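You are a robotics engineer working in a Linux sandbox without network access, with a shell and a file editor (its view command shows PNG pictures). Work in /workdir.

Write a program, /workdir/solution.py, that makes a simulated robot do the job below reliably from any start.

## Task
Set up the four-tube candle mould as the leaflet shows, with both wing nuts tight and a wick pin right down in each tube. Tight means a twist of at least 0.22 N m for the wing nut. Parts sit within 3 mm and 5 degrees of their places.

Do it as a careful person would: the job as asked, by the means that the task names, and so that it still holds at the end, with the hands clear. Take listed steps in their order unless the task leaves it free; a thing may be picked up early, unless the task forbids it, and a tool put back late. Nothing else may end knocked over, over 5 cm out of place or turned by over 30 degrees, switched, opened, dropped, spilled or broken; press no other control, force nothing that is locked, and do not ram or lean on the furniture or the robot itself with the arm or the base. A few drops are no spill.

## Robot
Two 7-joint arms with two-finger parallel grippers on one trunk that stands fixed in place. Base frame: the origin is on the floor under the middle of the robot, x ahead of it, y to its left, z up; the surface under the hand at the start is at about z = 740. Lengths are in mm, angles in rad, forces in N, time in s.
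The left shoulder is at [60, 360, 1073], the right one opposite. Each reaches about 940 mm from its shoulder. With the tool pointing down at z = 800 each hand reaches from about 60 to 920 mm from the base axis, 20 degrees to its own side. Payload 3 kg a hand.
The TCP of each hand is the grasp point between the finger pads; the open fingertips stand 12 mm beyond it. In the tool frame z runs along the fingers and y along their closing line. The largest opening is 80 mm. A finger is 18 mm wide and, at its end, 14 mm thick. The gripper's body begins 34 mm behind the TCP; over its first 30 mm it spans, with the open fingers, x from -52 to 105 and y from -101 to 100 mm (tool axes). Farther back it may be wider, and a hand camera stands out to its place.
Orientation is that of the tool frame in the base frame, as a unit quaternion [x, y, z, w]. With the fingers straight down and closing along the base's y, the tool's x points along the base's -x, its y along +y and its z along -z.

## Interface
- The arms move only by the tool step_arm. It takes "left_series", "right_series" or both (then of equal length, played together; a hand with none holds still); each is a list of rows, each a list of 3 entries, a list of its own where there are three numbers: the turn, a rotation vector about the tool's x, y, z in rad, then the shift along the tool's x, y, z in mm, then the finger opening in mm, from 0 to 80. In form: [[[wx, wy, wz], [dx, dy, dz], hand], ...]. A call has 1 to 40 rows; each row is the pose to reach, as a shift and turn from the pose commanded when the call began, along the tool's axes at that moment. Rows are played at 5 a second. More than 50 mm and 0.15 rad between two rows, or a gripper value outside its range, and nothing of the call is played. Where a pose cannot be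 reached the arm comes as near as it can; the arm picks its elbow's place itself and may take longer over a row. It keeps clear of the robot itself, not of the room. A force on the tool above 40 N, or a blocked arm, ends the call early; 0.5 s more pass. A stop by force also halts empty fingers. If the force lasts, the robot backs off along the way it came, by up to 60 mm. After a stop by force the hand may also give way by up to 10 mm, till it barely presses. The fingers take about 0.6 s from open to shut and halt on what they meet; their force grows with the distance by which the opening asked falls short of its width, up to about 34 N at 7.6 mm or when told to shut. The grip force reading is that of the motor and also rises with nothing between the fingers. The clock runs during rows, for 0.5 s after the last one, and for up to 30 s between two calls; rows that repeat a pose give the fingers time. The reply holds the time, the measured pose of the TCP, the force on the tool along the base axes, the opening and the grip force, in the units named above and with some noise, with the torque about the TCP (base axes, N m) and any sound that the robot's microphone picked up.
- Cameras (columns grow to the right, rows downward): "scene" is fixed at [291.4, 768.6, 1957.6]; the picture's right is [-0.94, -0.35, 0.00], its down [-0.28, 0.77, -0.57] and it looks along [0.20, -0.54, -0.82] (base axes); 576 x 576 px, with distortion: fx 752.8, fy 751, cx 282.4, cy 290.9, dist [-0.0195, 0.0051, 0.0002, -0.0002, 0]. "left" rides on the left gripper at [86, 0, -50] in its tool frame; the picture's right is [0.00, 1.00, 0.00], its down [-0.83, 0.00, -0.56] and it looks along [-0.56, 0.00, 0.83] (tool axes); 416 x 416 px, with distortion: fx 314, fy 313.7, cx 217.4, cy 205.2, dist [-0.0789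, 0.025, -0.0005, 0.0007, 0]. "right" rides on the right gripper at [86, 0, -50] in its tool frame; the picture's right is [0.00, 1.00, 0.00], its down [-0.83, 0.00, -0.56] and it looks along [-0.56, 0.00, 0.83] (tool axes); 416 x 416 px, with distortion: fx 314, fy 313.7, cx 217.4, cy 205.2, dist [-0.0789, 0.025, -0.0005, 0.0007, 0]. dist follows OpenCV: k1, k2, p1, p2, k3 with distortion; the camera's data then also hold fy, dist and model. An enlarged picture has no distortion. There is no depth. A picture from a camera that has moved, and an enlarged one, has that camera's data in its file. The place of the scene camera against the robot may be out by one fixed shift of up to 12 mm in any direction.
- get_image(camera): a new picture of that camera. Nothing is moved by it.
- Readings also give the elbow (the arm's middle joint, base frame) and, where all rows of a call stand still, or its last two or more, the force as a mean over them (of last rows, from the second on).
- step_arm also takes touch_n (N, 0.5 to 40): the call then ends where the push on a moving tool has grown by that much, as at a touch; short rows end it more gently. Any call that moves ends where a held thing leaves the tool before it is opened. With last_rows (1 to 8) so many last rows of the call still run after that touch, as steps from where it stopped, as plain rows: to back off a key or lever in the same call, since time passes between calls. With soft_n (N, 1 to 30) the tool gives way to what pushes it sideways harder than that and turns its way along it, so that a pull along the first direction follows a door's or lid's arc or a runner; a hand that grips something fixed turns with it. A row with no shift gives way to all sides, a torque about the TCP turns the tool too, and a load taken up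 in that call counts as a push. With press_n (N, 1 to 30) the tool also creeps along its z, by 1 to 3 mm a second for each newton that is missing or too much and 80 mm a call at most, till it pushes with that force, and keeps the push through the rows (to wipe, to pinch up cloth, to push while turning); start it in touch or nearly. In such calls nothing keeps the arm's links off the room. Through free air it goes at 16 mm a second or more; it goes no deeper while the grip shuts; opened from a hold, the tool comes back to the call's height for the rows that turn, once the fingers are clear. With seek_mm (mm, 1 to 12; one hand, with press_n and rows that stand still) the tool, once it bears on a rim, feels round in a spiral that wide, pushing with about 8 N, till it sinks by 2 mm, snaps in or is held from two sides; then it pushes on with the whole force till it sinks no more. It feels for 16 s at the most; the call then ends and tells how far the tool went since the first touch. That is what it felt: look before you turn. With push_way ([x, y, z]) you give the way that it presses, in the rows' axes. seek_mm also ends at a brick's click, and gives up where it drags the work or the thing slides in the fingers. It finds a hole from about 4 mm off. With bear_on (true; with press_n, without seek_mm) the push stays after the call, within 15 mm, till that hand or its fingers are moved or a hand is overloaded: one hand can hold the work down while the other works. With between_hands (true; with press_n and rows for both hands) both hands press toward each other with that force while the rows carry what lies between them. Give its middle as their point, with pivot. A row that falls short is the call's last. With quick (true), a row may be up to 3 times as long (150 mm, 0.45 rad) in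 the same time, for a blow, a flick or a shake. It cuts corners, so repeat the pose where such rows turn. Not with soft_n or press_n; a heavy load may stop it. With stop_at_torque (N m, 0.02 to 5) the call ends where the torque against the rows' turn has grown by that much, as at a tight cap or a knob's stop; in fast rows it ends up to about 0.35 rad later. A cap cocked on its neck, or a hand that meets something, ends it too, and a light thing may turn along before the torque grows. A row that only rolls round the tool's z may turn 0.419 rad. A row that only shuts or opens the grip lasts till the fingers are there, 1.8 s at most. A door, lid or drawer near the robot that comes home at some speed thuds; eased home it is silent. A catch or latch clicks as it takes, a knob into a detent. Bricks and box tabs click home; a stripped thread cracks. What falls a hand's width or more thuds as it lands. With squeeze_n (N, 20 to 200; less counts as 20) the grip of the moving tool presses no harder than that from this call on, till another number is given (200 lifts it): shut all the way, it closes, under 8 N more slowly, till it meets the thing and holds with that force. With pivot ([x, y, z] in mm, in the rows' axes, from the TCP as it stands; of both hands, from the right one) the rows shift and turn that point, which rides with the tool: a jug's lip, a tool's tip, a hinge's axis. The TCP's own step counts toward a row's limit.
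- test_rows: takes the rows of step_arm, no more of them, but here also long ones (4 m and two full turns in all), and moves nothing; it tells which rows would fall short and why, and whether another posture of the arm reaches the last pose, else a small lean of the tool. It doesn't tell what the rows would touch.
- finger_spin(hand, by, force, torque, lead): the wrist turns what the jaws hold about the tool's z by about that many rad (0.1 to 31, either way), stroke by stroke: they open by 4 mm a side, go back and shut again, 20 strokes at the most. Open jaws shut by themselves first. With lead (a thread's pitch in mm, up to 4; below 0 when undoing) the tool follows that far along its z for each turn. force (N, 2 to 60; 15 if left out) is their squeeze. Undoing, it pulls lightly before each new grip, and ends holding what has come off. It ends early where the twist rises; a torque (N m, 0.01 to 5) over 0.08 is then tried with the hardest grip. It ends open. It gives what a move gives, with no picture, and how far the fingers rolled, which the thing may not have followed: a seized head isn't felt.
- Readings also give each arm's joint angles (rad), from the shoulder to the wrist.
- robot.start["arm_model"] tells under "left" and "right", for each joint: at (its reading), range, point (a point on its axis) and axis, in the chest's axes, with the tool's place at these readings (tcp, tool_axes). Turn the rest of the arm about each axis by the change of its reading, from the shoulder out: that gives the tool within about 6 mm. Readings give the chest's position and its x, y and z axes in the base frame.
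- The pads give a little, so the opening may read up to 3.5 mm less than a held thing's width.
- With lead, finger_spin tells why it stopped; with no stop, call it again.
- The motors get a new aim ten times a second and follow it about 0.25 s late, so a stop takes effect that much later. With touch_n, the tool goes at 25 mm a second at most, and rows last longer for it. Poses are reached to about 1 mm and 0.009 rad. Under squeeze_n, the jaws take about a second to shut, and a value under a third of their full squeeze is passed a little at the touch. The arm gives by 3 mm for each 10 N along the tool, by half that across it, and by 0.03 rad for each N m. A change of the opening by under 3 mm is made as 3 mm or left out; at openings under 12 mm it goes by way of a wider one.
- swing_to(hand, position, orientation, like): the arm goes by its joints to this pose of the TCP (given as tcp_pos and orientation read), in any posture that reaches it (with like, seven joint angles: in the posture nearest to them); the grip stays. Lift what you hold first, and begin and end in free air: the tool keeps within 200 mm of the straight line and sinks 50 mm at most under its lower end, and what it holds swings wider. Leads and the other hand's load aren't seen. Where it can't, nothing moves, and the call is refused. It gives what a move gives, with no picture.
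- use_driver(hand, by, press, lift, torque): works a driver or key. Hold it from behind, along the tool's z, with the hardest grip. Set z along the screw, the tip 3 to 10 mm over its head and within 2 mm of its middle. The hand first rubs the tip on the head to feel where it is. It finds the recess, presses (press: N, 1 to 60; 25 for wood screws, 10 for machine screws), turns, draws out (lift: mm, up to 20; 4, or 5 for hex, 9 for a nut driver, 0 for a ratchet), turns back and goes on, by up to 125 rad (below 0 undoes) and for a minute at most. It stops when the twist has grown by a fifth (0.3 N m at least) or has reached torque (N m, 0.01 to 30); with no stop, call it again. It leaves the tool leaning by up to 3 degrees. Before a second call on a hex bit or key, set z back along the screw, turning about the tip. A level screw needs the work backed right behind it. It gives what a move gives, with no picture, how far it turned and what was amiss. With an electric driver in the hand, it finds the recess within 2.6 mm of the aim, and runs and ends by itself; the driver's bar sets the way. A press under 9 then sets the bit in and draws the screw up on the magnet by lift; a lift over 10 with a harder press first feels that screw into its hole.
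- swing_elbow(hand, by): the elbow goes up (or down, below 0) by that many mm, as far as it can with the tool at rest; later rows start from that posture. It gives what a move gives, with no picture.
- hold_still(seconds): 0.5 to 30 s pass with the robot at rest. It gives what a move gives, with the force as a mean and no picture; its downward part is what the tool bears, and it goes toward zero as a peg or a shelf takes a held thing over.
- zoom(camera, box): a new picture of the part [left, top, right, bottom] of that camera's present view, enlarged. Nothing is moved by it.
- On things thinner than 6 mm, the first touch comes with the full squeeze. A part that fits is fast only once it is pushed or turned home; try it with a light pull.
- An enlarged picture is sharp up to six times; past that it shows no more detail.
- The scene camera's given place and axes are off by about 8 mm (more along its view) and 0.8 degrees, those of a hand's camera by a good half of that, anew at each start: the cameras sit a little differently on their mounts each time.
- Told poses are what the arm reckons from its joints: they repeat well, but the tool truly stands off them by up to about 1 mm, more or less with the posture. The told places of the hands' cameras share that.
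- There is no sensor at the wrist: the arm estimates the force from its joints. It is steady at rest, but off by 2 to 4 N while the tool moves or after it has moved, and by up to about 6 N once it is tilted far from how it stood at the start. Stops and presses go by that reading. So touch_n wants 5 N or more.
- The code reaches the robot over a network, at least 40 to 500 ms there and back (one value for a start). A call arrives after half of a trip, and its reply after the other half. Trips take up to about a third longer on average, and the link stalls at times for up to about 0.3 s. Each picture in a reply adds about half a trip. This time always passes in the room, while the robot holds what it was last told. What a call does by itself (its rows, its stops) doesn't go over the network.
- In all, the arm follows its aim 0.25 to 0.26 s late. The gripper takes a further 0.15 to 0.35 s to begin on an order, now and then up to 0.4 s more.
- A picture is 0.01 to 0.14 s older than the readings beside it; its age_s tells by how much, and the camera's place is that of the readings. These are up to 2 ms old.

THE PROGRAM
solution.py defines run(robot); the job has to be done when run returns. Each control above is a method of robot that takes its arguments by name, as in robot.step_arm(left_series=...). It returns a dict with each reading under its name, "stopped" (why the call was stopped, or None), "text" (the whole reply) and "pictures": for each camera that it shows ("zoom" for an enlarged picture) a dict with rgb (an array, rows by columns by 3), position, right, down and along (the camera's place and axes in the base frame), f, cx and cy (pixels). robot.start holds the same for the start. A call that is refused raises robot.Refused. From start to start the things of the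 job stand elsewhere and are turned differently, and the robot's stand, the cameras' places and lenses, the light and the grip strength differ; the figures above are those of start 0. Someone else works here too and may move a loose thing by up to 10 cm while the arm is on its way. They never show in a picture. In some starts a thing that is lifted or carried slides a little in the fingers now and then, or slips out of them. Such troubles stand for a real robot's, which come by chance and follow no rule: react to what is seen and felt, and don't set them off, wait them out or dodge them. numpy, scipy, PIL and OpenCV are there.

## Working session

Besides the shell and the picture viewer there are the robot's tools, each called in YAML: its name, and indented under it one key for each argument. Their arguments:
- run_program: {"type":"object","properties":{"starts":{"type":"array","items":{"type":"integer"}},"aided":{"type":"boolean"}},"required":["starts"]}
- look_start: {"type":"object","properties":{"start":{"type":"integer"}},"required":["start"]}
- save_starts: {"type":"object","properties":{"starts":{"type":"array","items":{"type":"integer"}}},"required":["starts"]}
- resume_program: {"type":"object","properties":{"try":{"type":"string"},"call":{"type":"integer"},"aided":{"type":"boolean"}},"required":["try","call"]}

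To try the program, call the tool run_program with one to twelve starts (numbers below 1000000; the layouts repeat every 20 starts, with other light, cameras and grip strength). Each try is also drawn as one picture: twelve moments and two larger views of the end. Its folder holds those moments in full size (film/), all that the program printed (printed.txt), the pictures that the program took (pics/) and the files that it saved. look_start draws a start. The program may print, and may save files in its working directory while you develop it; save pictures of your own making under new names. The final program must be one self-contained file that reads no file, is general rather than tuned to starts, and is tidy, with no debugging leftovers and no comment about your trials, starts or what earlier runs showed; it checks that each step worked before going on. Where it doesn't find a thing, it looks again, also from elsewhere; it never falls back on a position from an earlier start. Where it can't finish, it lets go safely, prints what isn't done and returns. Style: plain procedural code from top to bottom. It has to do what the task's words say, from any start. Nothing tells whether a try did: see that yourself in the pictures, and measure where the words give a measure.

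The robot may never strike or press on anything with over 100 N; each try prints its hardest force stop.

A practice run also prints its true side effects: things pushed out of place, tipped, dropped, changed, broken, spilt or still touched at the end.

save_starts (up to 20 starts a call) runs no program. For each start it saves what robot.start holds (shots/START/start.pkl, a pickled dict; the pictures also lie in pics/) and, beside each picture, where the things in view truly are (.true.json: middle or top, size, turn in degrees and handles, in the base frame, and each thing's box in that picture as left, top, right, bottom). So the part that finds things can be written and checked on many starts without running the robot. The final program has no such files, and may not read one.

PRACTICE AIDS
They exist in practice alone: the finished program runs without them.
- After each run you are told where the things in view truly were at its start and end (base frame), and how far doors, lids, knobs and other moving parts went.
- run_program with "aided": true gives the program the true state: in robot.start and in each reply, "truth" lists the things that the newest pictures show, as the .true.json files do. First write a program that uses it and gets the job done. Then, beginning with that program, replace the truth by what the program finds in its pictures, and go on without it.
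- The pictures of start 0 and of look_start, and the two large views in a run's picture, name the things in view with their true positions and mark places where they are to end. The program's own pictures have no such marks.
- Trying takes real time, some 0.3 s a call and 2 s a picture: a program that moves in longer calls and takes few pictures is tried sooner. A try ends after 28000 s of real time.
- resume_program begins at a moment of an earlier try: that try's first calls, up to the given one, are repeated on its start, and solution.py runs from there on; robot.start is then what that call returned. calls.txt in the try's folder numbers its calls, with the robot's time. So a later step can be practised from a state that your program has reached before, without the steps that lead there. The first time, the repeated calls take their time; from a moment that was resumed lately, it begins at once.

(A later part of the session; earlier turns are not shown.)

```bash
cd /workdir; cat src/50_plan.py; cat tmp/plan_all.txt | tail -40 | cut -c1-250
```

```text
# ---------------------------------------------------------------- keeping clear

CORNER, CELL, CELLS = np.array([0.0, -900.0]), 2.0, (650, 900)
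# Sideways and upward gaps to look for, and what it costs to do without each.
GAPS = ((2.5, 0.5, np.inf), (4.5, 1.0, 6.0), (6.0, 1.5, 2.5), (8.5, 2.0, 1.2), (12.0, 3.0, 0.6))
ASIDE = np.array([650.0, 0.0, 1000.0])
RUN_IN = 90.0
PARK = {"left": pose([330, 600, 1100], tool_down(30)), "right": pose([330, -380, 1120], tool_down(-10))}


def box_skin(low, high, spacing):
    grid = np.stack(np.meshgrid(*(np.linspace(a, b, int((b - a) / spacing) + 2) for a, b in zip(low, high))), -1)
    grid = grid.reshape(-1, 3)
    return grid[(np.isclose(grid, low) | np.isclose(grid, high)).any(1)]


def hand_skin(opening):
    """Points on the hand and on the arm's last link, in the tool frame, the fingertips first."""
    if opening not in HAND_SKINS:
        skins = [box_skin(low, high, 3.5 if k < 4 else 6.0) for k, (low, high) in enumerate(hand_boxes(opening))]
        skins += [box_skin((-32, -92, -158), (32, 92, -102), 8.0)]
        skins += [ring(46 if z > -160 else 58, z, 6.0)[0] for z in range(-102, -300, -7)]
        HAND_SKINS[opening] = np.concatenate(skins)
    return HAND_SKINS[opening]


def arm_skin(hand, angles):
    """Points round the wrist and the forearm."""
    _, axes, joints = forward(hand, angles)
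    ball = unit(box_skin((-1, -1, -1), (1, 1, 1), 0.3))
    middles = [(joints[5] + side * axes[5], 70) for side in (-45, 0, 45)]
    middles += [(joints[5] + share * (joints[3] - joints[5]), 110) for share in (0.25, 0.5, 0.75, 1.0)]
    return np.concatenate([middle + radius * ball for middle, radius in middles])


def cells_of(points):
    row, column = (np.clip((points[:, k] - CORNER[k]) / CELL + 0.5, 0, CELLS[k] - 1).astype(int) for k in (0, 1))
    return row * CELLS[1] + column


def relief(points, sideways, upward):
    """The heights under which nothing may come that is to keep these gaps to the points."""
    heights = np.zeros(CELLS, np.float32)
    np.maximum.at(heights.ravel(), cells_of(points), (points[:, 2] + upward).astype(np.float32))
    span = np.arange(-int(sideways / CELL), int(sideways / CELL) + 1) * CELL
    return cv2.dilate(heights, (np.hypot(span, span[:, None]) <= sideways + 0.4).astype(np.uint8))


def clear_of(heights, points):
    return (points[:, 2] > heights.take(cells_of(points))).all()


def clutter(*spared):
    """Points on all things but the spared ones."""
    return np.concatenate([apply(thing["place"], SHAPES[thing["kind"]][part]) for part in ("skin", "edges")
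                           for thing in THINGS if not any(thing is each for each in spared)])


def surroundings(*spared):
    points = clutter(*spared)
    return {"points": points[points[:, 2] > TRAY + 1],
            "reliefs": [relief(points, sideways, upward) for sideways, upward, _ in GAPS]}


def side_wall():
    return min([-530] + [tray["place"][1, 3] - 255 for tray in things("right tray")])


def in_room(points):
    """Whether points stay off the side wall, the back wall and the shelf over the table's back."""
    x, y, z = points.T
    return (y > side_wall()).all() and (x < 1000).all() and not ((x > 680) & (z > 1400)).any()


def floor_at(point):
    for tray in things("left tray", "right tray"):
        if (np.abs(apply(np.linalg.inv(tray["place"]), point)[:2]) < SHAPES[tray["kind"]]["box"][1, :2]).all():
            return TRAY
    return TABLE


def lean_of(tool):
    return np.degrees(np.arccos(np.clip(-tool[2, 2], -1, 1)))


def gap_cost(tool, slanted, opening, around):
    """What it costs that the hand passes close to things, coming from straight above or along its fingers."""
    if slanted:
        if (opening, "reliefs") not in HAND_SKINS:
            HAND_SKINS[opening, "reliefs"] = [relief(hand_skin(opening) + ASIDE, *gaps[:2]) for gaps in GAPS]
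        reliefs, points = HAND_SKINS[opening, "reliefs"], apply(np.linalg.inv(tool), around["points"]) + ASIDE
    else:
        reliefs, points = around["reliefs"], apply(tool, hand_skin(opening))
    close = points[points[:, 2] <= reliefs[-1].take(cells_of(points))]
    return sum(price for heights, (_, _, price) in zip(reliefs, GAPS) if not clear_of(heights, close))


def way_out(tool, slanted):
    return -tool[:3, 2] if slanted else UP


def pose_cost(hand, tool, slanted, opening, around, bound, headroom=RUN_IN):
    """How awkward it is to come to a tool pose; infinite if that cannot be, or costs over the bound."""
    cost = lean_of(tool) / 20 + 8 * abs(tool[2, 1]) + slanted
    cost += sum(2.0 for other, failed in FAILED_POSES if other == hand and alike(tool, failed, 20, 25))
    crowded = np.linalg.norm((tool - PARK[OTHER[hand]])[:2, 3]) < 250
    if cost >= bound or crowded or abs(tool_yaw(hand, tool) - middle_yaw(hand, tool)) > 157:
        return np.inf
    points = apply(tool, hand_skin(opening))
    floor = np.where(hand_skin(opening)[:, 2] > -9, floor_at(tool[:3, 3]) + 0.8, TRAY + 3)
    run_in = (RUN_IN if slanted else headroom) * way_out(tool, slanted)
    if (points[:, 2] < floor).any() or not in_room(points + slanted * run_in):
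        return np.inf
    cost += gap_cost(tool, slanted, opening, around)
    angles = posture(hand, tool) if cost < bound else None
    if angles is None or posture(hand, shifted(tool, run_in), angles) is None:
        return np.inf
    arm = arm_skin(hand, angles)
    if not (clear_of(around["reliefs"][-1], arm) and in_room(arm) and arm[:, 2].min() > TRAY + 25):
        return np.inf
    limits = np.array(WORLD["arm_model"][hand]["range"])
    spare = np.minimum(angles - limits[:, 0], limits[:, 1] - angles)
    if spare[6] < 0.15:
        return np.inf
    straight = 2 * max(1.1 - angles[3], 0) + 8 * max(0.3 - abs(angles[5]), 0)
    return cost + 4 * np.maximum(0.45 - spare, 0).sum() + 0.15 * abs(angles[6]) + straight


def way_is_free(hand, poses, heights, skin):
    """Whether the arm can follow tool poses with itself and the given points in the tool frame above a relief."""
    angles = ARM[hand]["angles"]
    for tool in poses:
        points = apply(tool, skin)
        if not (clear_of(heights, points) and in_room(points) and points[:, 2].min() > TRAY + 12):
            return False
    leeway = [0, max(side_wall() + 10 - arm_skin(hand, angles)[:, 1].min(), 0), 0]
    for tool in poses[::2] + poses[-1:]:
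        angles = posture(hand, tool, angles, 0.4)
        if angles is None or not (clear_of(heights, arm_skin(hand, angles)) and in_room(arm_skin(hand, angles) + leeway)):
            return False
    return True


def traffic(hand):
    """Points on a hand and on what it holds, in the tool frame, and points on all that these have to pass."""
    held = ARM[hand]["held"]
    load = [apply(np.linalg.inv(ARM[hand]["pose"]), skin_of(held))] if held else []
    return (np.concatenate([hand_skin(60)] + load),
            np.concatenate([clutter(held), apply(ARM[OTHER[hand]]["pose"], hand_skin(80))]))


def route(hand, target):
    """Tool poses by which to go up, across as low as is safe, and down to a pose; None if there is no way."""
    start, (skin, points) = ARM[hand]["pose"], traffic(hand)
    for gap in (18, 10):
        heights = relief(points, gap, gap)
        for detour in (False, True):
            for level in np.arange(min(start[2, 3], target[2, 3]), 1200, 20):
                corners = [shifted(tool, max(level - tool[2, 3], 0) * UP) for tool in (start, target)]
                if detour:
                    middle = path(hand, *corners, count=2)[0]
                    middle[:2, 3] = 470, 0.5 * middle[1, 3] + 100 * SIDE[hand]
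                    corners.insert(1, middle)
                poses = corners[:1] + [tool for pair in zip(corners, corners[1:]) for tool in path(hand, *pair, 14)]
                if way_is_free(hand, poses, heights, skin):
                    return corners + [target]
    return None


def go(robot, hand, *targets, stride=30.0):
    """Go through tool poses in free air, and make sure of getting there."""
    stopped = move(robot, hand, *targets, stride=stride, rest=2)
    if stopped or not is_at(hand, targets[-1], 6):
        raise Trouble("the %s hand did not get through (%s)" % (hand, stopped or "out of reach"))


def centre_elbow(robot, hand):
    """Bring back an elbow that has wandered sideways, with the hand high enough for the swing that this takes."""
    skin, points = traffic(hand)
    heights = relief(points, 30, 30)
    for rise in range(0, 300, 25):
        above = shifted(ARM[hand]["pose"], rise * UP)
        now, wanted = posture(hand, above, ARM[hand]["angles"], 0.4), posture(hand, above)
        if now is None or wanted is None or np.abs(now - wanted).max() < 0.3:
            return
        swept = np.concatenate([apply(forward(hand, angles)[0], skin) for angles in np.linspace(now, wanted, 20)])
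        if clear_of(heights, swept) and in_room(swept) and swept[:, 2].min() > TRAY + 30:
            if rise:
                go(robot, hand, above)
            try:
                note(robot.swing_to(hand=hand, position=above[:3, 3].tolist(), like=wanted.tolist(),
                                    orientation=Rotation.from_matrix(above[:3, :3]).as_quat().tolist()))
            except robot.Refused:
                print("The %s elbow stays where it is." % hand)
            return


def travel(robot, hand, target, opening=None):
    """Take a hand to a pose over all that stands in between, setting its fingers on the way."""
    centre_elbow(robot, hand)
    corners = route(hand, target)
    if corners is None:
        raise Trouble("no free way for the %s hand" % hand)
    if opening is not None and opening != ARM[hand]["grip"]:
        go(robot, hand, corners.pop(0))
        ARM[hand]["grip"] = opening
    go(robot, hand, *corners)


def park(robot, hand):
    if not is_at(hand, PARK[hand], 20):
        travel(robot, hand, PARK[hand])


# ---------------------------------------------------------------- choosing grips

# Each part's holds: its width between the fingers, the height of the point to hold it by, the tool's yaw against it,
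# how far the tool may stay beside and behind that point, and how far it may lean against the part's axis.
HOLDS = {"former": [(29.3, 23, 90, (0,), (9.5,), 12), (40.0, 14, 90, (0,), (6.5, 8.5), 180)],
         "tube": [(34.0, 98, 90, (0,), (0.0, 5.0), 180)],
         "trough": [(56.0, 14, 0, (0, -15, 15, -30, 30), (0.0, 4.0), 180)],
         "spacer": [(18.0, 10, 90, (0, -3, 3, -5.5, 5.5), (4.0, 6.5), 180)],
         "nut": [(41.2, 16, 90, (0, -3.5, 3.5, -5.5, 5.5), (1.0, 5.0, 7.5), 180)],
         "pin": [(13.0, 23, 90, (0, -3.5, 3.5, -5.5, 5.5), (6.5, 8.0), 180)]}
# How much wider than a part the fingers may come down, and what each costs.
OPENINGS = ((14, 0.0), (8, 1.0), (5, 3.0))
TURNED = ("former", "tube", "spacer")
PITCHES = (0, 6, -6, 12, -12, 21, -21, 32)
PITCHES_LYING = (-45, -48, -52, -58, -66, -76, -90, 66, 69, 73, 80, 90, 100)


def upright(thing):
    return thing["place"][2, 2] > 0.95


def roll_of(thing):
    """By how much a lying thing has to be turned about its own axis for its x axis to be level."""
    return np.degrees(np.arctan(-thing["place"][2, 0] / (thing["place"][2, 1] + 1e-9)))


def grips(thing):
    """The ways to hold a thing as it now rests: a small cost, the tool's pose, and the width between the pads."""
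    kind, place, found = thing["kind"], thing["place"], []
    pitches, spin = PITCHES, 0.0
    if place[2, 2] < -0.7:
        pitches = [wrap(180 + pitch) for pitch in PITCHES + (-32, 45)]
    elif not upright(thing):
        pitches, spin = PITCHES_LYING, roll_of(thing)
    for width, height, yaw, asides, gaps, lean in HOLDS[kind]:
        centres = [(0.0, pose([0, 0, height], tool_down(yaw + spin + angle, pitch)), width)
                   for pitch in pitches if abs(pitch) <= lean and (kind != "nut" or abs(spin) < 7)
                   for angle in range(0, 360, 15 if kind in TURNED and not spin else 180)]
        if kind == "nut" and not upright(thing):
            centres += [(1.0, pose([0, 0, 7.75], turn([1, 0, 0], tip) @ tool_down(flip)), 15.5)
                        for tip in (90, -90) for flip in (0, 180)]
        found += [(cost + 0.4 * k + 0.15 * min(abs(aside), 6), place @ centre @ pose([aside, 0, -gap]), width)
                  for cost, centre, width in centres for aside in asides for k, gap in enumerate(gaps)]
    return found


def pinches(thing):
    """Other ways to hold a low thing, good enough to shift it: wherever two of its sides face each other."""
    points = apply(thing["place"], np.concatenate([SHAPES[thing["kind"]][part] for part in ("skin", "edges")]))
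    middle, found = skin_of(thing).mean(0), []
    levels = np.arange(floor_at(middle) + 1.5, points[:, 2].max() - 2.5, 2.0)
    for yaw, pitch in [(yaw, pitch) for yaw in range(0, 180, 15) for pitch in (0, 12, -12, 24, -24) if len(levels) < 20]:
        rotation = tool_down(yaw, pitch)
        x, y, z = ((points - middle) @ rotation).T
        for aside, level in [(aside, level) for aside in np.arange(x.min() - 4, x.max() + 4, 3.0) for level in levels]:
            reach = (level - middle[2] + 9 * abs(rotation[2, 0]) - aside * rotation[2, 0]) / rotation[2, 2]
            between, swept = ((np.abs(x - aside) < 9 + margin) & (z < reach + margin) for margin in (-2.0, 1.5))
            if between.sum() < 8 or np.ptp(y[swept]) > np.ptp(y[between]) + 1.2:
                continue
            low, high = y[between].min(), y[between].max()
            pads = [np.c_[x, z][between & touching] for touching in (y < low + 0.5, y > high - 0.5)]
            skew = np.linalg.norm(pads[0][:, None] - pads[1], axis=-1).min() / (high - low + 4)
            if skew < 0.3 and 2.5 < high - low < 60:
                tool = pose(middle + rotation @ [aside, (low + high) / 2, reach - 12], rotation)
                cost = 2 + 8 * skew + np.hypot(aside, (low + high) / 2) / 25 + 6 / (reach - pads[0][:, 1].min())
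                cost += 6 * (high - low < 3.5)
                found += [(cost, tool @ pose([0, 0, 0], rot_z(flip)), round(high - low)) for flip in (0, 180)]
    return sorted(found, key=lambda entry: entry[0])


def spun(place, step):
    return [place @ pose([0, 0, 0], rot_z(angle)) for angle in range(0, 360, step)]


def choose(thing, holds, goals, bound, serves):
    """The hand, the grip and the goal, of a list of (cost, place), with which a thing is best moved; None if none do.

    serves tells whether a hand with a grip, given in the thing's frame, can do what has to follow.
    """
    if not goals:
        return None
    around, best, placings = surroundings(thing), None, {}
    slants = (False,) if thing["kind"] == "pin" and upright(thing) else (False, True)
    rooms = [RUN_IN + 80 * (thing["kind"] == "pin" and place[2, 2] > 0.8) for place in (thing["place"], goals[0][1])]
    for hand in sorted(HANDS, key=lambda hand: -SIDE[hand] * thing["place"][1, 3]):
        crossing = max(-SIDE[hand] * thing["place"][1, 3], 0) / 40
        for extra, tool, width in holds:
            grip = np.linalg.inv(thing["place"]) @ tool
            ends = np.array([goal for _, goal in goals]) @ grip
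            keys = [(hand, width, end.tobytes()) for end in np.round(ends, 2) + 0.0]
            for slanted, (spare, tight) in [(slanted, entry) for slanted in slants for entry in OPENINGS]:
                least = min(price + placings.get(key, 0.0) for (price, _), key in zip(goals, keys))
                opening, cost = max(round(width) + spare, 12), crossing + extra + tight
                cost += pose_cost(hand, tool, slanted, opening, around, bound - cost - least, rooms[0])
                for (price, goal), end, key in zip(goals, ends, keys):
                    if key not in placings and cost + price + lean_of(end) / 20 < bound:
                        placings[key] = pose_cost(hand, end, False, round(width) + 8, around, bound - price, rooms[1])
                    if cost + price + placings.get(key, np.inf) < bound and not serves(hand, grip):
                        placings.update(dict.fromkeys(keys, np.inf))
                    if cost + price + placings.get(key, np.inf) < bound:
                        bound = cost + price + placings[key]
                        best = {"cost": bound, "thing": thing, "hand": hand, "tool": tool, "width": width,
                                "opening": opening, "slanted": slanted, "goal": goal, "end": end}
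    return best


def free_spots(thing):
    """The three points on the table or in a tray with most room round them."""
    heights = relief(clutter(thing), 0, 0)
    table = np.zeros(CELLS, np.uint8)
    feet = np.concatenate([skin_of(each) for each in things("left tray", "right tray", "frame", "leaflet")])
    rows, columns = np.unravel_index(cells_of(feet[feet[:, 2] < TABLE + 20]), CELLS)
    cv2.fillConvexPoly(table, cv2.convexHull(np.c_[columns, rows].astype(np.int32)), 1)
    near, tall = (CELL * cv2.distanceTransform(free.astype(np.uint8), cv2.DIST_L2, 5)
                  for free in ((heights < TRAY + 2) & (table > 0), heights < TABLE + 55))
    points = CORNER + CELL * np.stack(np.indices(CELLS), -1)
    room = near - np.abs(SHAPES[thing["kind"]]["box"][:, :2]).max()
    worth = np.minimum(room, 20 + SHAPES[thing["kind"]]["box"][1, 2]) + 0.3 * np.minimum(tall, 130)
    worth -= np.linalg.norm(points - thing["place"][:2, 3], axis=-1) / 15
    worth[room < 10], spots = -np.inf, []
    while len(spots) < 3 and np.isfinite(worth.max()):
        spot = points[np.unravel_index(worth.argmax(), CELLS)]
        worth[np.linalg.norm(points - spot, axis=-1) < 70] = -np.inf
        spots.append(np.r_[spot, floor_at(np.r_[spot, TABLE])])
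    return spots


def resting_goals(thing, attitudes):
    """Free places at which to put a part down in any of these (cost, rotation), at any yaw, with their costs."""
    goals, heights = [], relief(clutter(thing), 9, 0)
    for rank, spot in enumerate(free_spots(thing)):
        for cost, rotation in [(cost, rot_z(yaw) @ rotation) for cost, rotation in attitudes for yaw in range(0, 360, 30)]:
            points = SHAPES[thing["kind"]]["edges"] @ rotation.T
            goal = pose(spot - [*(points.min(0) + points.max(0))[:2] / 2, points[:, 2].min()], rotation)
            if clear_of(heights, (points + goal[:3, 3]) * [1, 1, 0] + (spot[2] + 1) * UP):
                goals.append((cost + 0.3 * rank, goal))
    return goals
1 94s nuL8.5/6s ~nuR11.1/12sP13>24^89 ~nuR10.9/16>48^24 nuL4.4/0 ~piR11.4/16>89^0
2 143s ~spR10.7/23sP18 nuR3.7/12 nuR10.0/0s ~piR10.5/0P37>8^89 ~piR6.6/38>52^0
4 104s spR11.4/31s nuR3.3/12 ~nuR8.5/3>0^89 ~nuR12.0/37>27^24 nuR0.3/0
5 107s spR9.7/20s ~nuR11.8/23P37>25^89 nuR10.1/0s ~nuR11.7/37>27^24 nuR2.3/12
6 108s nuR3.3/12 ~nuR7.6/5>0^89 ~nuR10.5/16>48^24 nuR0.7/6 ~piR7.5/45>47^0
3 1029s ~nuR11.1/0P41 ~nuR0.3/0 ~nuR0.3/0 ~nuR0.3/0 ~nuR12.5/12P32>21^89 ~nuR4.5/14>14^89 ~nuR4.5/14>14^89 ~nuR4.5/14>14^89 spacerLOOP nuR0.1/0 ~nuR11.6/16>48^24 nuR0.6/6 ~piR11.7/0P37>2^89 ~piR8.0/42>48^0
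7 55s nuR2.7/12 nuR8.8/0s ~piR7.3/2>89^0
8 65s nuR3.3/12 nuR9.8/0s ~piR6.4/7>80^0
10 82s nuR4.4/12 nuR10.1/0s ~piR10.1/12P37>13^89 ~piR8.1/31>58^0
9 210s ~foL7.2/23P40 ~spL16.4/23sP18 nuR2.0/12 nuR6.0/0 ~piR7.5/0P4>4^89 ~piR8.5/23>65^0
11 168s spR8.6/6 spL11.5/12s nuR8.7/0s ~nuR10.0/0P39>1^89 ~nuR3.0/0>0^89 ~nuR11.9/17>44^29 nuL7.2/20 ~piR7.2/3>89^0
13 139s spR10.3/5 ~spL10.0/6 nuR2.8/0 nuR7.0/0 ~piR15.9/2>89^0
12 235s ~spR2.4/12 nuR5.0/6 ~nuR10.4/41>27^18 nuL4.1/0 ~piR7.9/0P4>2^89 ~piR9.5/37>52^0
15 210s spR9.1/6 ~spR4.8/0P18 ~nuR10.8/44>27^18 nuR1.5/6 ~nuR9.2/13>10^89 ~nuR11.7/37>27^24 nuR1.4/6 ~piR16.0/12sP4>12^89 ~piR8.0/32>58^0
16 72s trR12.3/0 nuR3.1/12 nuR8.6/0s
17 123s ~spR7.1/12sP18 nuR3.3/12 nuR6.9/0 ~piR9.5/12P38>11^89 ~piR7.9/37>52^0
18 78s foL11.4/0s foL11.6/6 spR9.2/31s nuR2.3/12 nuR7.7/0
```

```bash
cd /workdir; cat src/60_look.py src/70_handle.py
```

```text
# ---------------------------------------------------------------- looking round

MIDDLES = {"left": (520, 340), "right": (520, -280)}
# What there is to find, how many, and on which hand's side it is sought first.
STOCK = {"leaflet": (1, None), "frame": (1, None), "left tray": (1, "left"), "right tray": (1, "right"),
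         "tube": (4, "left"), "former": (4, "left"), "block": (1, "right"), "trough": (1, "right"),
         "pin": (4, "right"), "spacer": (2, "right"), "nut": (2, "right")}


def lacking(kind):
    return STOCK[kind][0] - len(things(kind))


def forget(thing):
    WORLD["last seen"] = middle_of(thing)[:2]
    THINGS[:] = [other for other in THINGS if other is not thing]


def survey(robot):
    """Picture the table from several sides, learn how the cameras sit, and find the things."""
    views = {hand: [] for hand in HANDS}
    for x, distance, yaw, pitch in ((520, 430, 0, 32), (720, 480, 0, 5), (520, 430, -90, 20), (540, 430, -170, 25),
                                    (520, 430, 60, 15)):
        paths = {hand: path(hand, ARM[hand]["pose"], aim([x, MIDDLES[hand][1], TRAY], distance, yaw * SIDE[hand], pitch))
                 for hand in HANDS}
        stopped = play(robot, {hand: poses + poses[-1:] * 2 for hand, poses in paths.items()})
        if stopped:
            raise Trouble("the hands were stopped while looking round (%s)" % stopped)
        for hand in HANDS:
            views[hand].append(picture(robot, hand))
    for hand in HANDS:
        go(robot, hand, aim([560, 40, TRAY], 470, -20 * SIDE[hand], 15))
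        views[hand].append(picture(robot, hand))
        go(robot, hand, PARK[hand])
        ARM[hand]["mount"] = calibrate(views[hand], MIDDLES[hand])
        views[hand] = [mounted(view, ARM[hand]["mount"]) for view in views[hand]]
    between = [views[hand][k] for hand in HANDS for k in (1, -1)]
    search(table_map(between, (760, 0), (150, 330)), "leaflet", 1)
    charts = {None: table_map(between, (560, 30), (200, 260)), "left": table_map(views["left"], (560, 330), (300, 240)),
              "right": table_map(views["right"], (600, -290), (340, 260))}
    for kind, (_, side) in STOCK.items():
        if lacking(kind):
            search(charts[side], kind, lacking(kind))


def stations(robot, point, distance, count):
    """Aim the nearer hand's camera at a point on the table from so many sides, giving the hand at each."""
    hand = "left" if point[1] > 0 else "right"
    park(robot, OTHER[hand])
    for yaw, pitch in ((0, 28), (-70, 15), (-130, 24), (55, 15), (-20, 0), (20, 10), (-90, 30)):
        target = aim([point[0], point[1], TRAY], distance, yaw * SIDE[hand], pitch)
        if count and route(hand, target):
            travel(robot, hand, target, None if ARM[hand]["held"] else 80)
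            count -= 1
            yield hand


def look_closely(robot, part):
    """See exactly how a fallen part lies, from two sides."""
    views = [close_up(robot, hand, skin_of(part), 20) for hand in stations(robot, middle_of(part), 330, 2)]
    for slack in ((3, 3, 3, 5, 5, 12), (1, 1, 1, 2, 2, 5)):
        fit(part, views, slack, part["place"])
    if views and support(part, views) < 0.45:
        forget(part)
        raise Trouble("the %s is not where it was thought to lie" % part["kind"])
    part.update(slack=(2, 2, 2, 1.5, 1.5, 2), studied=True)


def has_gone(thing, views):
    """Whether pictures that take in a loose thing's place show that it is not there."""
    if thing["kind"] in ("frame", "leaflet") or "seat" in thing or any(ARM[hand]["held"] is thing for hand in HANDS):
        return False
    views = [view for view in views if in_sight(view, project(view, skin_of(thing))).mean() > 0.9]
    return sum(len(outline_in(view, thing)[0]) > 25 for view in views) > 1 and support(thing, views) < 0.25


def find_missing(robot):
    """Look for the things that are not known, first where one was last seen, then further and further from there."""
    near = WORLD.get("last seen", np.array([560.0, 0.0]))
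    spots = [np.array([x, y]) for x in (450, 700) for y in (-330, -90, 150, 390)]
    for spot in [near] + sorted(spots, key=lambda spot: np.linalg.norm(spot - near)):
        if any(lacking(kind) for kind in STOCK):
            chart = table_map([picture(robot, hand) for hand in stations(robot, spot, 420, 4)], spot, (230, 230))
            THINGS[:] = [thing for thing in THINGS if not has_gone(thing, chart["views"])]
            for kind in STOCK:
                if lacking(kind) and chart["views"]:
                    search(chart, kind, lacking(kind))


def find_frame(robot):
    """Find the frame anew after it has been moved."""
    old = things("frame")[0]
    forget(old)
    find_missing(robot)
    if lacking("frame"):
        THINGS.append(old)
    frame = things("frame")[0]
    if frame["place"][:3, 0] @ old["place"][:3, 0] < 0:
        frame["place"] = frame["place"] @ pose([0, 0, 0], rot_z(180))
    carry_parts(frame)


# ---------------------------------------------------------------- taking and putting

# For each part: the height of its seat in the frame, how far above that it enters, and round which height and how
# widely the mould's edges are looked at to aim it.
SEATS = {"former": (6.0, 8.0, 14, 48), "tube": (24.0, 12.0, 28, 32), "trough": (128.0, 35.0, 134, 170),
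         "spacer": (137.2, 25.6, 156, 14), "nut": (154.2, 8.6, 158, 14), "pin": (137.2, 122.0, 137, 40)}


def mould():
    return things("frame")[0]["place"]


def fingers(robot, hand, opening):
    ARM[hand]["grip"] = opening
    play(robot, {hand: [ARM[hand]["pose"]]})


def has_slipped(hand):
    return bool(ARM[hand]["held"]) and ARM[hand]["opening"] < max(ARM[hand]["width"] - 6, 0.4 * ARM[hand]["width"])


def check_hold(hand):
    if has_slipped(hand):
        raise Trouble("the %s slipped out of the fingers" % ARM[hand]["held"]["kind"])


def creep(robot, hand, *targets, stride=2.0, touch=7.0):
    """Go on slowly, as far as the last pose or till something is touched."""
    move(robot, hand, *targets, stride=stride, touch_n=touch)
    check_hold(hand)


def press(robot, hand, poses, force, **options):
    """Go through tool poses while pushing straight down."""
    play(robot, {hand: poses}, press_n=force, push_way=(-ARM[hand]["pose"][2, :3]).tolist(), **options)
    check_hold(hand)


def rise_over(thing, tool, way):
    """How far the tool has to draw back for its fingertips to be level with a thing's top."""
    return (skin_of(thing)[:, 2].max() - apply(tool, [[-9, 0, 12], [9, 0, 12]])[:, 2].min()) / way[2]


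def take(robot, plan):
    """Come over a thing, see exactly where it is, grip it and lift it."""
    hand, thing, target = plan["hand"], plan["thing"], plan["tool"]
    kind, way = thing["kind"], way_out(target, plan["slanted"])
    rise = rise_over(thing, target, way)
    back = max(RUN_IN * plan["slanted"], rise + 20)
    park(robot, OTHER[hand])
    travel(robot, hand, shifted(target, back * way), plan["opening"])
    if plan["slanted"]:
        go(robot, hand, shifted(target, (rise + 20) * way), stride=15.0)
    before, views = thing["place"], [close_up(robot, hand, skin_of(thing))]
    fit(thing, views, np.array(thing["slack"]) * [1, 1, 0.25, 1, 1, 1])
    seen = thing["place"] @ np.linalg.inv(before) @ target
    moved = seen[:3, 3] - target[:3, 3]
    target = pose(seen[:3, 3], rot_z(heading(seen[:3, 1]) - heading(target[:3, 1])) @ target[:3, :3])
    target[2, 3] = max(target[2, 3], plan["tool"][2, 3])
    there = support(thing, views) > 0.5
    if not there or np.linalg.norm(moved) > 2 and gap_cost(target, plan["slanted"], plan["opening"], surroundings(thing)) > 9:
        go(robot, hand, shifted(plan["tool"], back * way), stride=15.0)
        if not there:
            forget(thing)
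        raise Trouble("the %s is no longer where it was seen" % kind)
    creep(robot, hand, shifted(target, (rise + 4) * way), target, stride=4.0, touch=8.0)
    if is_at(hand, target, 3):
        fingers(robot, hand, 0)
    if not max(plan["width"] - 4.5, 0.6) < ARM[hand]["opening"] < plan["width"] + 2.5:
        fingers(robot, hand, plan["opening"])
        go(robot, hand, shifted(ARM[hand]["pose"], back * way), stride=15.0)
        forget(thing)
        raise Trouble("the fingers did not get hold of the %s" % kind)
    plan["origin"], thing["moves"] = thing["place"], thing.get("moves", 0) + 1
    ARM[hand].update(held=thing, hold=np.linalg.inv(target) @ thing["place"], width=ARM[hand]["opening"])
    lift = 70 if kind == "pin" and upright(thing) else back - 15
    go(robot, hand, shifted(target, 4 * UP), shifted(target, 4 * UP + lift * way), stride=10.0)


def sight_held(hand, view):
    """Correct where the held thing sits in the fingers, where it may have slid or swung, and tell whether it shows."""
    thing, tool = ARM[hand]["held"], ARM[hand]["pose"]
    check_hold(hand)
    if thing["kind"] == "pin":
        view = dict(view, focus=apply(thing["place"], 10 * UP), reach=50)
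    for slack in ((1.5, 0.4, 1.5, 0.7, 2.5, 0.7), (5, 0.4, 6, 1, 10, 1), (6, 1, 6, 5, 18, 6)):
        thing["place"] = tool @ ARM[hand]["hold"]
        if thing["kind"] == "pin":
            fit(thing, [view], (0, 0, 0, 0, 0, 9), thing["place"])
        fit(thing, [view], slack, tool)
        if support(thing, [view]) > 0.53:
            ARM[hand]["hold"] = np.linalg.inv(tool) @ thing["place"]
            return True
    thing["place"] = tool @ ARM[hand]["hold"]
    return False


def sight_mould(view, focus, reach, doubt):
    """Correct the mould's place by its edges round a point, and tell whether they are there."""
    frame, views = things("frame")[0], [dict(view, focus=focus, reach=reach)]
    before = frame["place"]
    fit(frame, views, doubt * np.array([1, 1, 0.4, 0, 0, 0.33 if reach > 100 else 0.07]), pose(focus))
    there = support(frame, views) > 0.4
    frame["place"] = frame["place"] if there else before
    carry_parts(frame)
    return there


def over(hand, place, height):
    """The tool pose that brings the held thing so high over a place."""
    return shifted(place @ np.linalg.inv(ARM[hand]["hold"]), height * UP)


def height_over(thing, seat):
    return thing["place"][2, 3] - (mould() @ seat)[2, 3]


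def line_up(robot, hand, seat):
    """Bring the held part just over the height at which it enters its seat, by looking at both."""
    part = ARM[hand]["held"]
    _, entry, mouth, reach = SEATS[part["kind"]]
    inward = np.sign(mould()[:2, 1] @ ([60, 360 * SIDE[hand]] - mould()[:2, 3]))
    beside = pose([0, 50 * inward * (part["kind"] == "trough"), 0])
    travel(robot, hand, over(hand, mould() @ beside @ seat, entry + 32))
    for first in (True, False):
        focus = apply(mould(), [seat[0, 3], 0, mouth])
        view = close_up(robot, hand, np.concatenate([skin_of(part), focus + ring(min(reach, 80), 0, 5)[0]]))
        if not sight_held(hand, view):
            raise Trouble("the %s does not sit in the fingers as it should" % part["kind"])
        if (first or part["kind"] != "trough") and not sight_mould(view, focus, reach, 1.5 if first else 0.5):
            find_frame(robot)
            raise Trouble("the mould was not where it had been seen")
        if first:
            go(robot, hand, over(hand, mould() @ seat, entry + 18), over(hand, mould() @ seat, entry + 12), stride=10.0)


def let_go(robot, hand):
    """Open the fingers and draw them up from the thing."""
    thing = ARM[hand]["held"]
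    ARM[hand]["held"] = None
    fingers(robot, hand, int(ARM[hand]["width"]) + 10)
    go(robot, hand, shifted(ARM[hand]["pose"], (rise_over(thing, ARM[hand]["pose"], UP) + 25) * UP), stride=10.0)


def set_down(robot, hand, goal):
    """Put the held part down on the table for the time being."""
    part = ARM[hand]["held"]
    travel(robot, hand, over(hand, goal, 32))
    known = sight_held(hand, close_up(robot, hand, skin_of(part)))
    creep(robot, hand, over(hand, goal, 10), over(hand, goal, -3), stride=4.0)
    if known and skin_of(part)[:, 2].min() > floor_at(goal[:3, 3]) + 12:
        go(robot, hand, over(hand, goal, 32), stride=15.0)
        raise Trouble("something is in the way of the %s" % part["kind"])
    let_go(robot, hand)
    part.update(place=goal, slack=(4, 4, 4, 8, 8, 8), studied=False)
    if goal[2, 2] > 0.8:
        part["place"] = pose([goal[0, 3], goal[1, 3], floor_at(goal[:3, 3])], rot_z(heading(goal[:3, 0])))
        part["slack"] = (4, 4, 0, 0, 0, 0 if part["kind"] in TURNED else 12)
    if not known:
        forget(part)
        raise Trouble("the %s was put down unseen" % part["kind"])


def feed_pin(robot, hand, goal):
    """Lower the held pin to a place in a tube; if its tip lands beside the former's funnel, try to either side."""
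    pin, seat = ARM[hand]["held"], seat_of("pin", 0)
    level = shifted(goal, (mould() @ seat - goal)[2, 3] * UP)
    across = unit(np.cross(ARM[hand]["pose"][:3, 1], UP))
    for offset in (0, 7, -7, 12, -12):
        aside, height = shifted(level, offset * across), height_over(pin, seat)
        creep(robot, hand, over(hand, aside, height), over(hand, aside, 14), over(hand, goal, 0), stride=4.0)
        if height_over(pin, seat) < 16.5:
            return
        go(robot, hand, shifted(ARM[hand]["pose"], 10 * UP), stride=5.0)
    go(robot, hand, over(hand, level, height_over(pin, seat)), over(hand, level, SEATS["pin"][1] + 32), stride=10.0)
    raise Trouble("the pin did not find its way into the former")


def stand_in_tube(robot, hand, goal):
    """Stand a pin that is held from the side in a tube, from where it can be taken from above."""
    pin = ARM[hand]["held"]
    travel(robot, hand, over(hand, goal, SEATS["pin"][1] + 22))
    if not sight_held(hand, close_up(robot, hand, skin_of(pin))):
        raise Trouble("the pin does not sit in the fingers as it should")
    feed_pin(robot, hand, goal)
    let_go(robot, hand)
    pin["place"] = pose([goal[0, 3], goal[1, 3], mould()[2, 3] + SEATS["pin"][0]], rot_z(heading(goal[:3, 0])))
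    pin["slack"] = (4, 4, 4, 1, 1, 12)


def sits_right(robot, hand, part, seat):
    """Whether a picture shows a part in its seat; if so it counts as a part of the mould from now on."""
    views, spin = [close_up(robot, hand, skin_of(part))], 0 if part["kind"] in TURNED else 3
    for guess in (mould() @ seat, part["place"]):
        part["place"], part["slack"] = guess, (1.5, 1.5, 2, 3, 3, spin)
        fit(part, views, part["slack"])
        if support(part, views) > 0.5:
            if alike(part["place"], mould() @ seat, 2.6, 4):
                part["seat"] = seat
                carry_parts(things("frame")[0])
            break
    return "seat" in part


def put_in(robot, hand, seat):
    """Lower the held part into its seat, feeling for the way in if it catches, and let go."""
    part = ARM[hand]["held"]
    kind, entry = part["kind"], SEATS[part["kind"]][1]
    line_up(robot, hand, seat)
    if kind == "pin":
        feed_pin(robot, hand, shifted(mould() @ seat, -5 * UP))
    else:
        creep(robot, hand, over(hand, mould() @ seat, entry + 3), over(hand, mould() @ seat, -5))
    for _ in range(2):
        if height_over(part, seat) > 2:
            press(robot, hand, [ARM[hand]["pose"]] * 3, 10, seek_mm=2.5)
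    if height_over(part, seat) > (6 if kind == "pin" else entry - 4):
        go(robot, hand, shifted(ARM[hand]["pose"], (entry + 25 - height_over(part, seat)) * UP), stride=10.0)
        raise Trouble("the %s did not go in" % kind)
    let_go(robot, hand)
    if not sits_right(robot, hand, part, seat):
        raise Trouble("the %s does not sit right" % kind)
```

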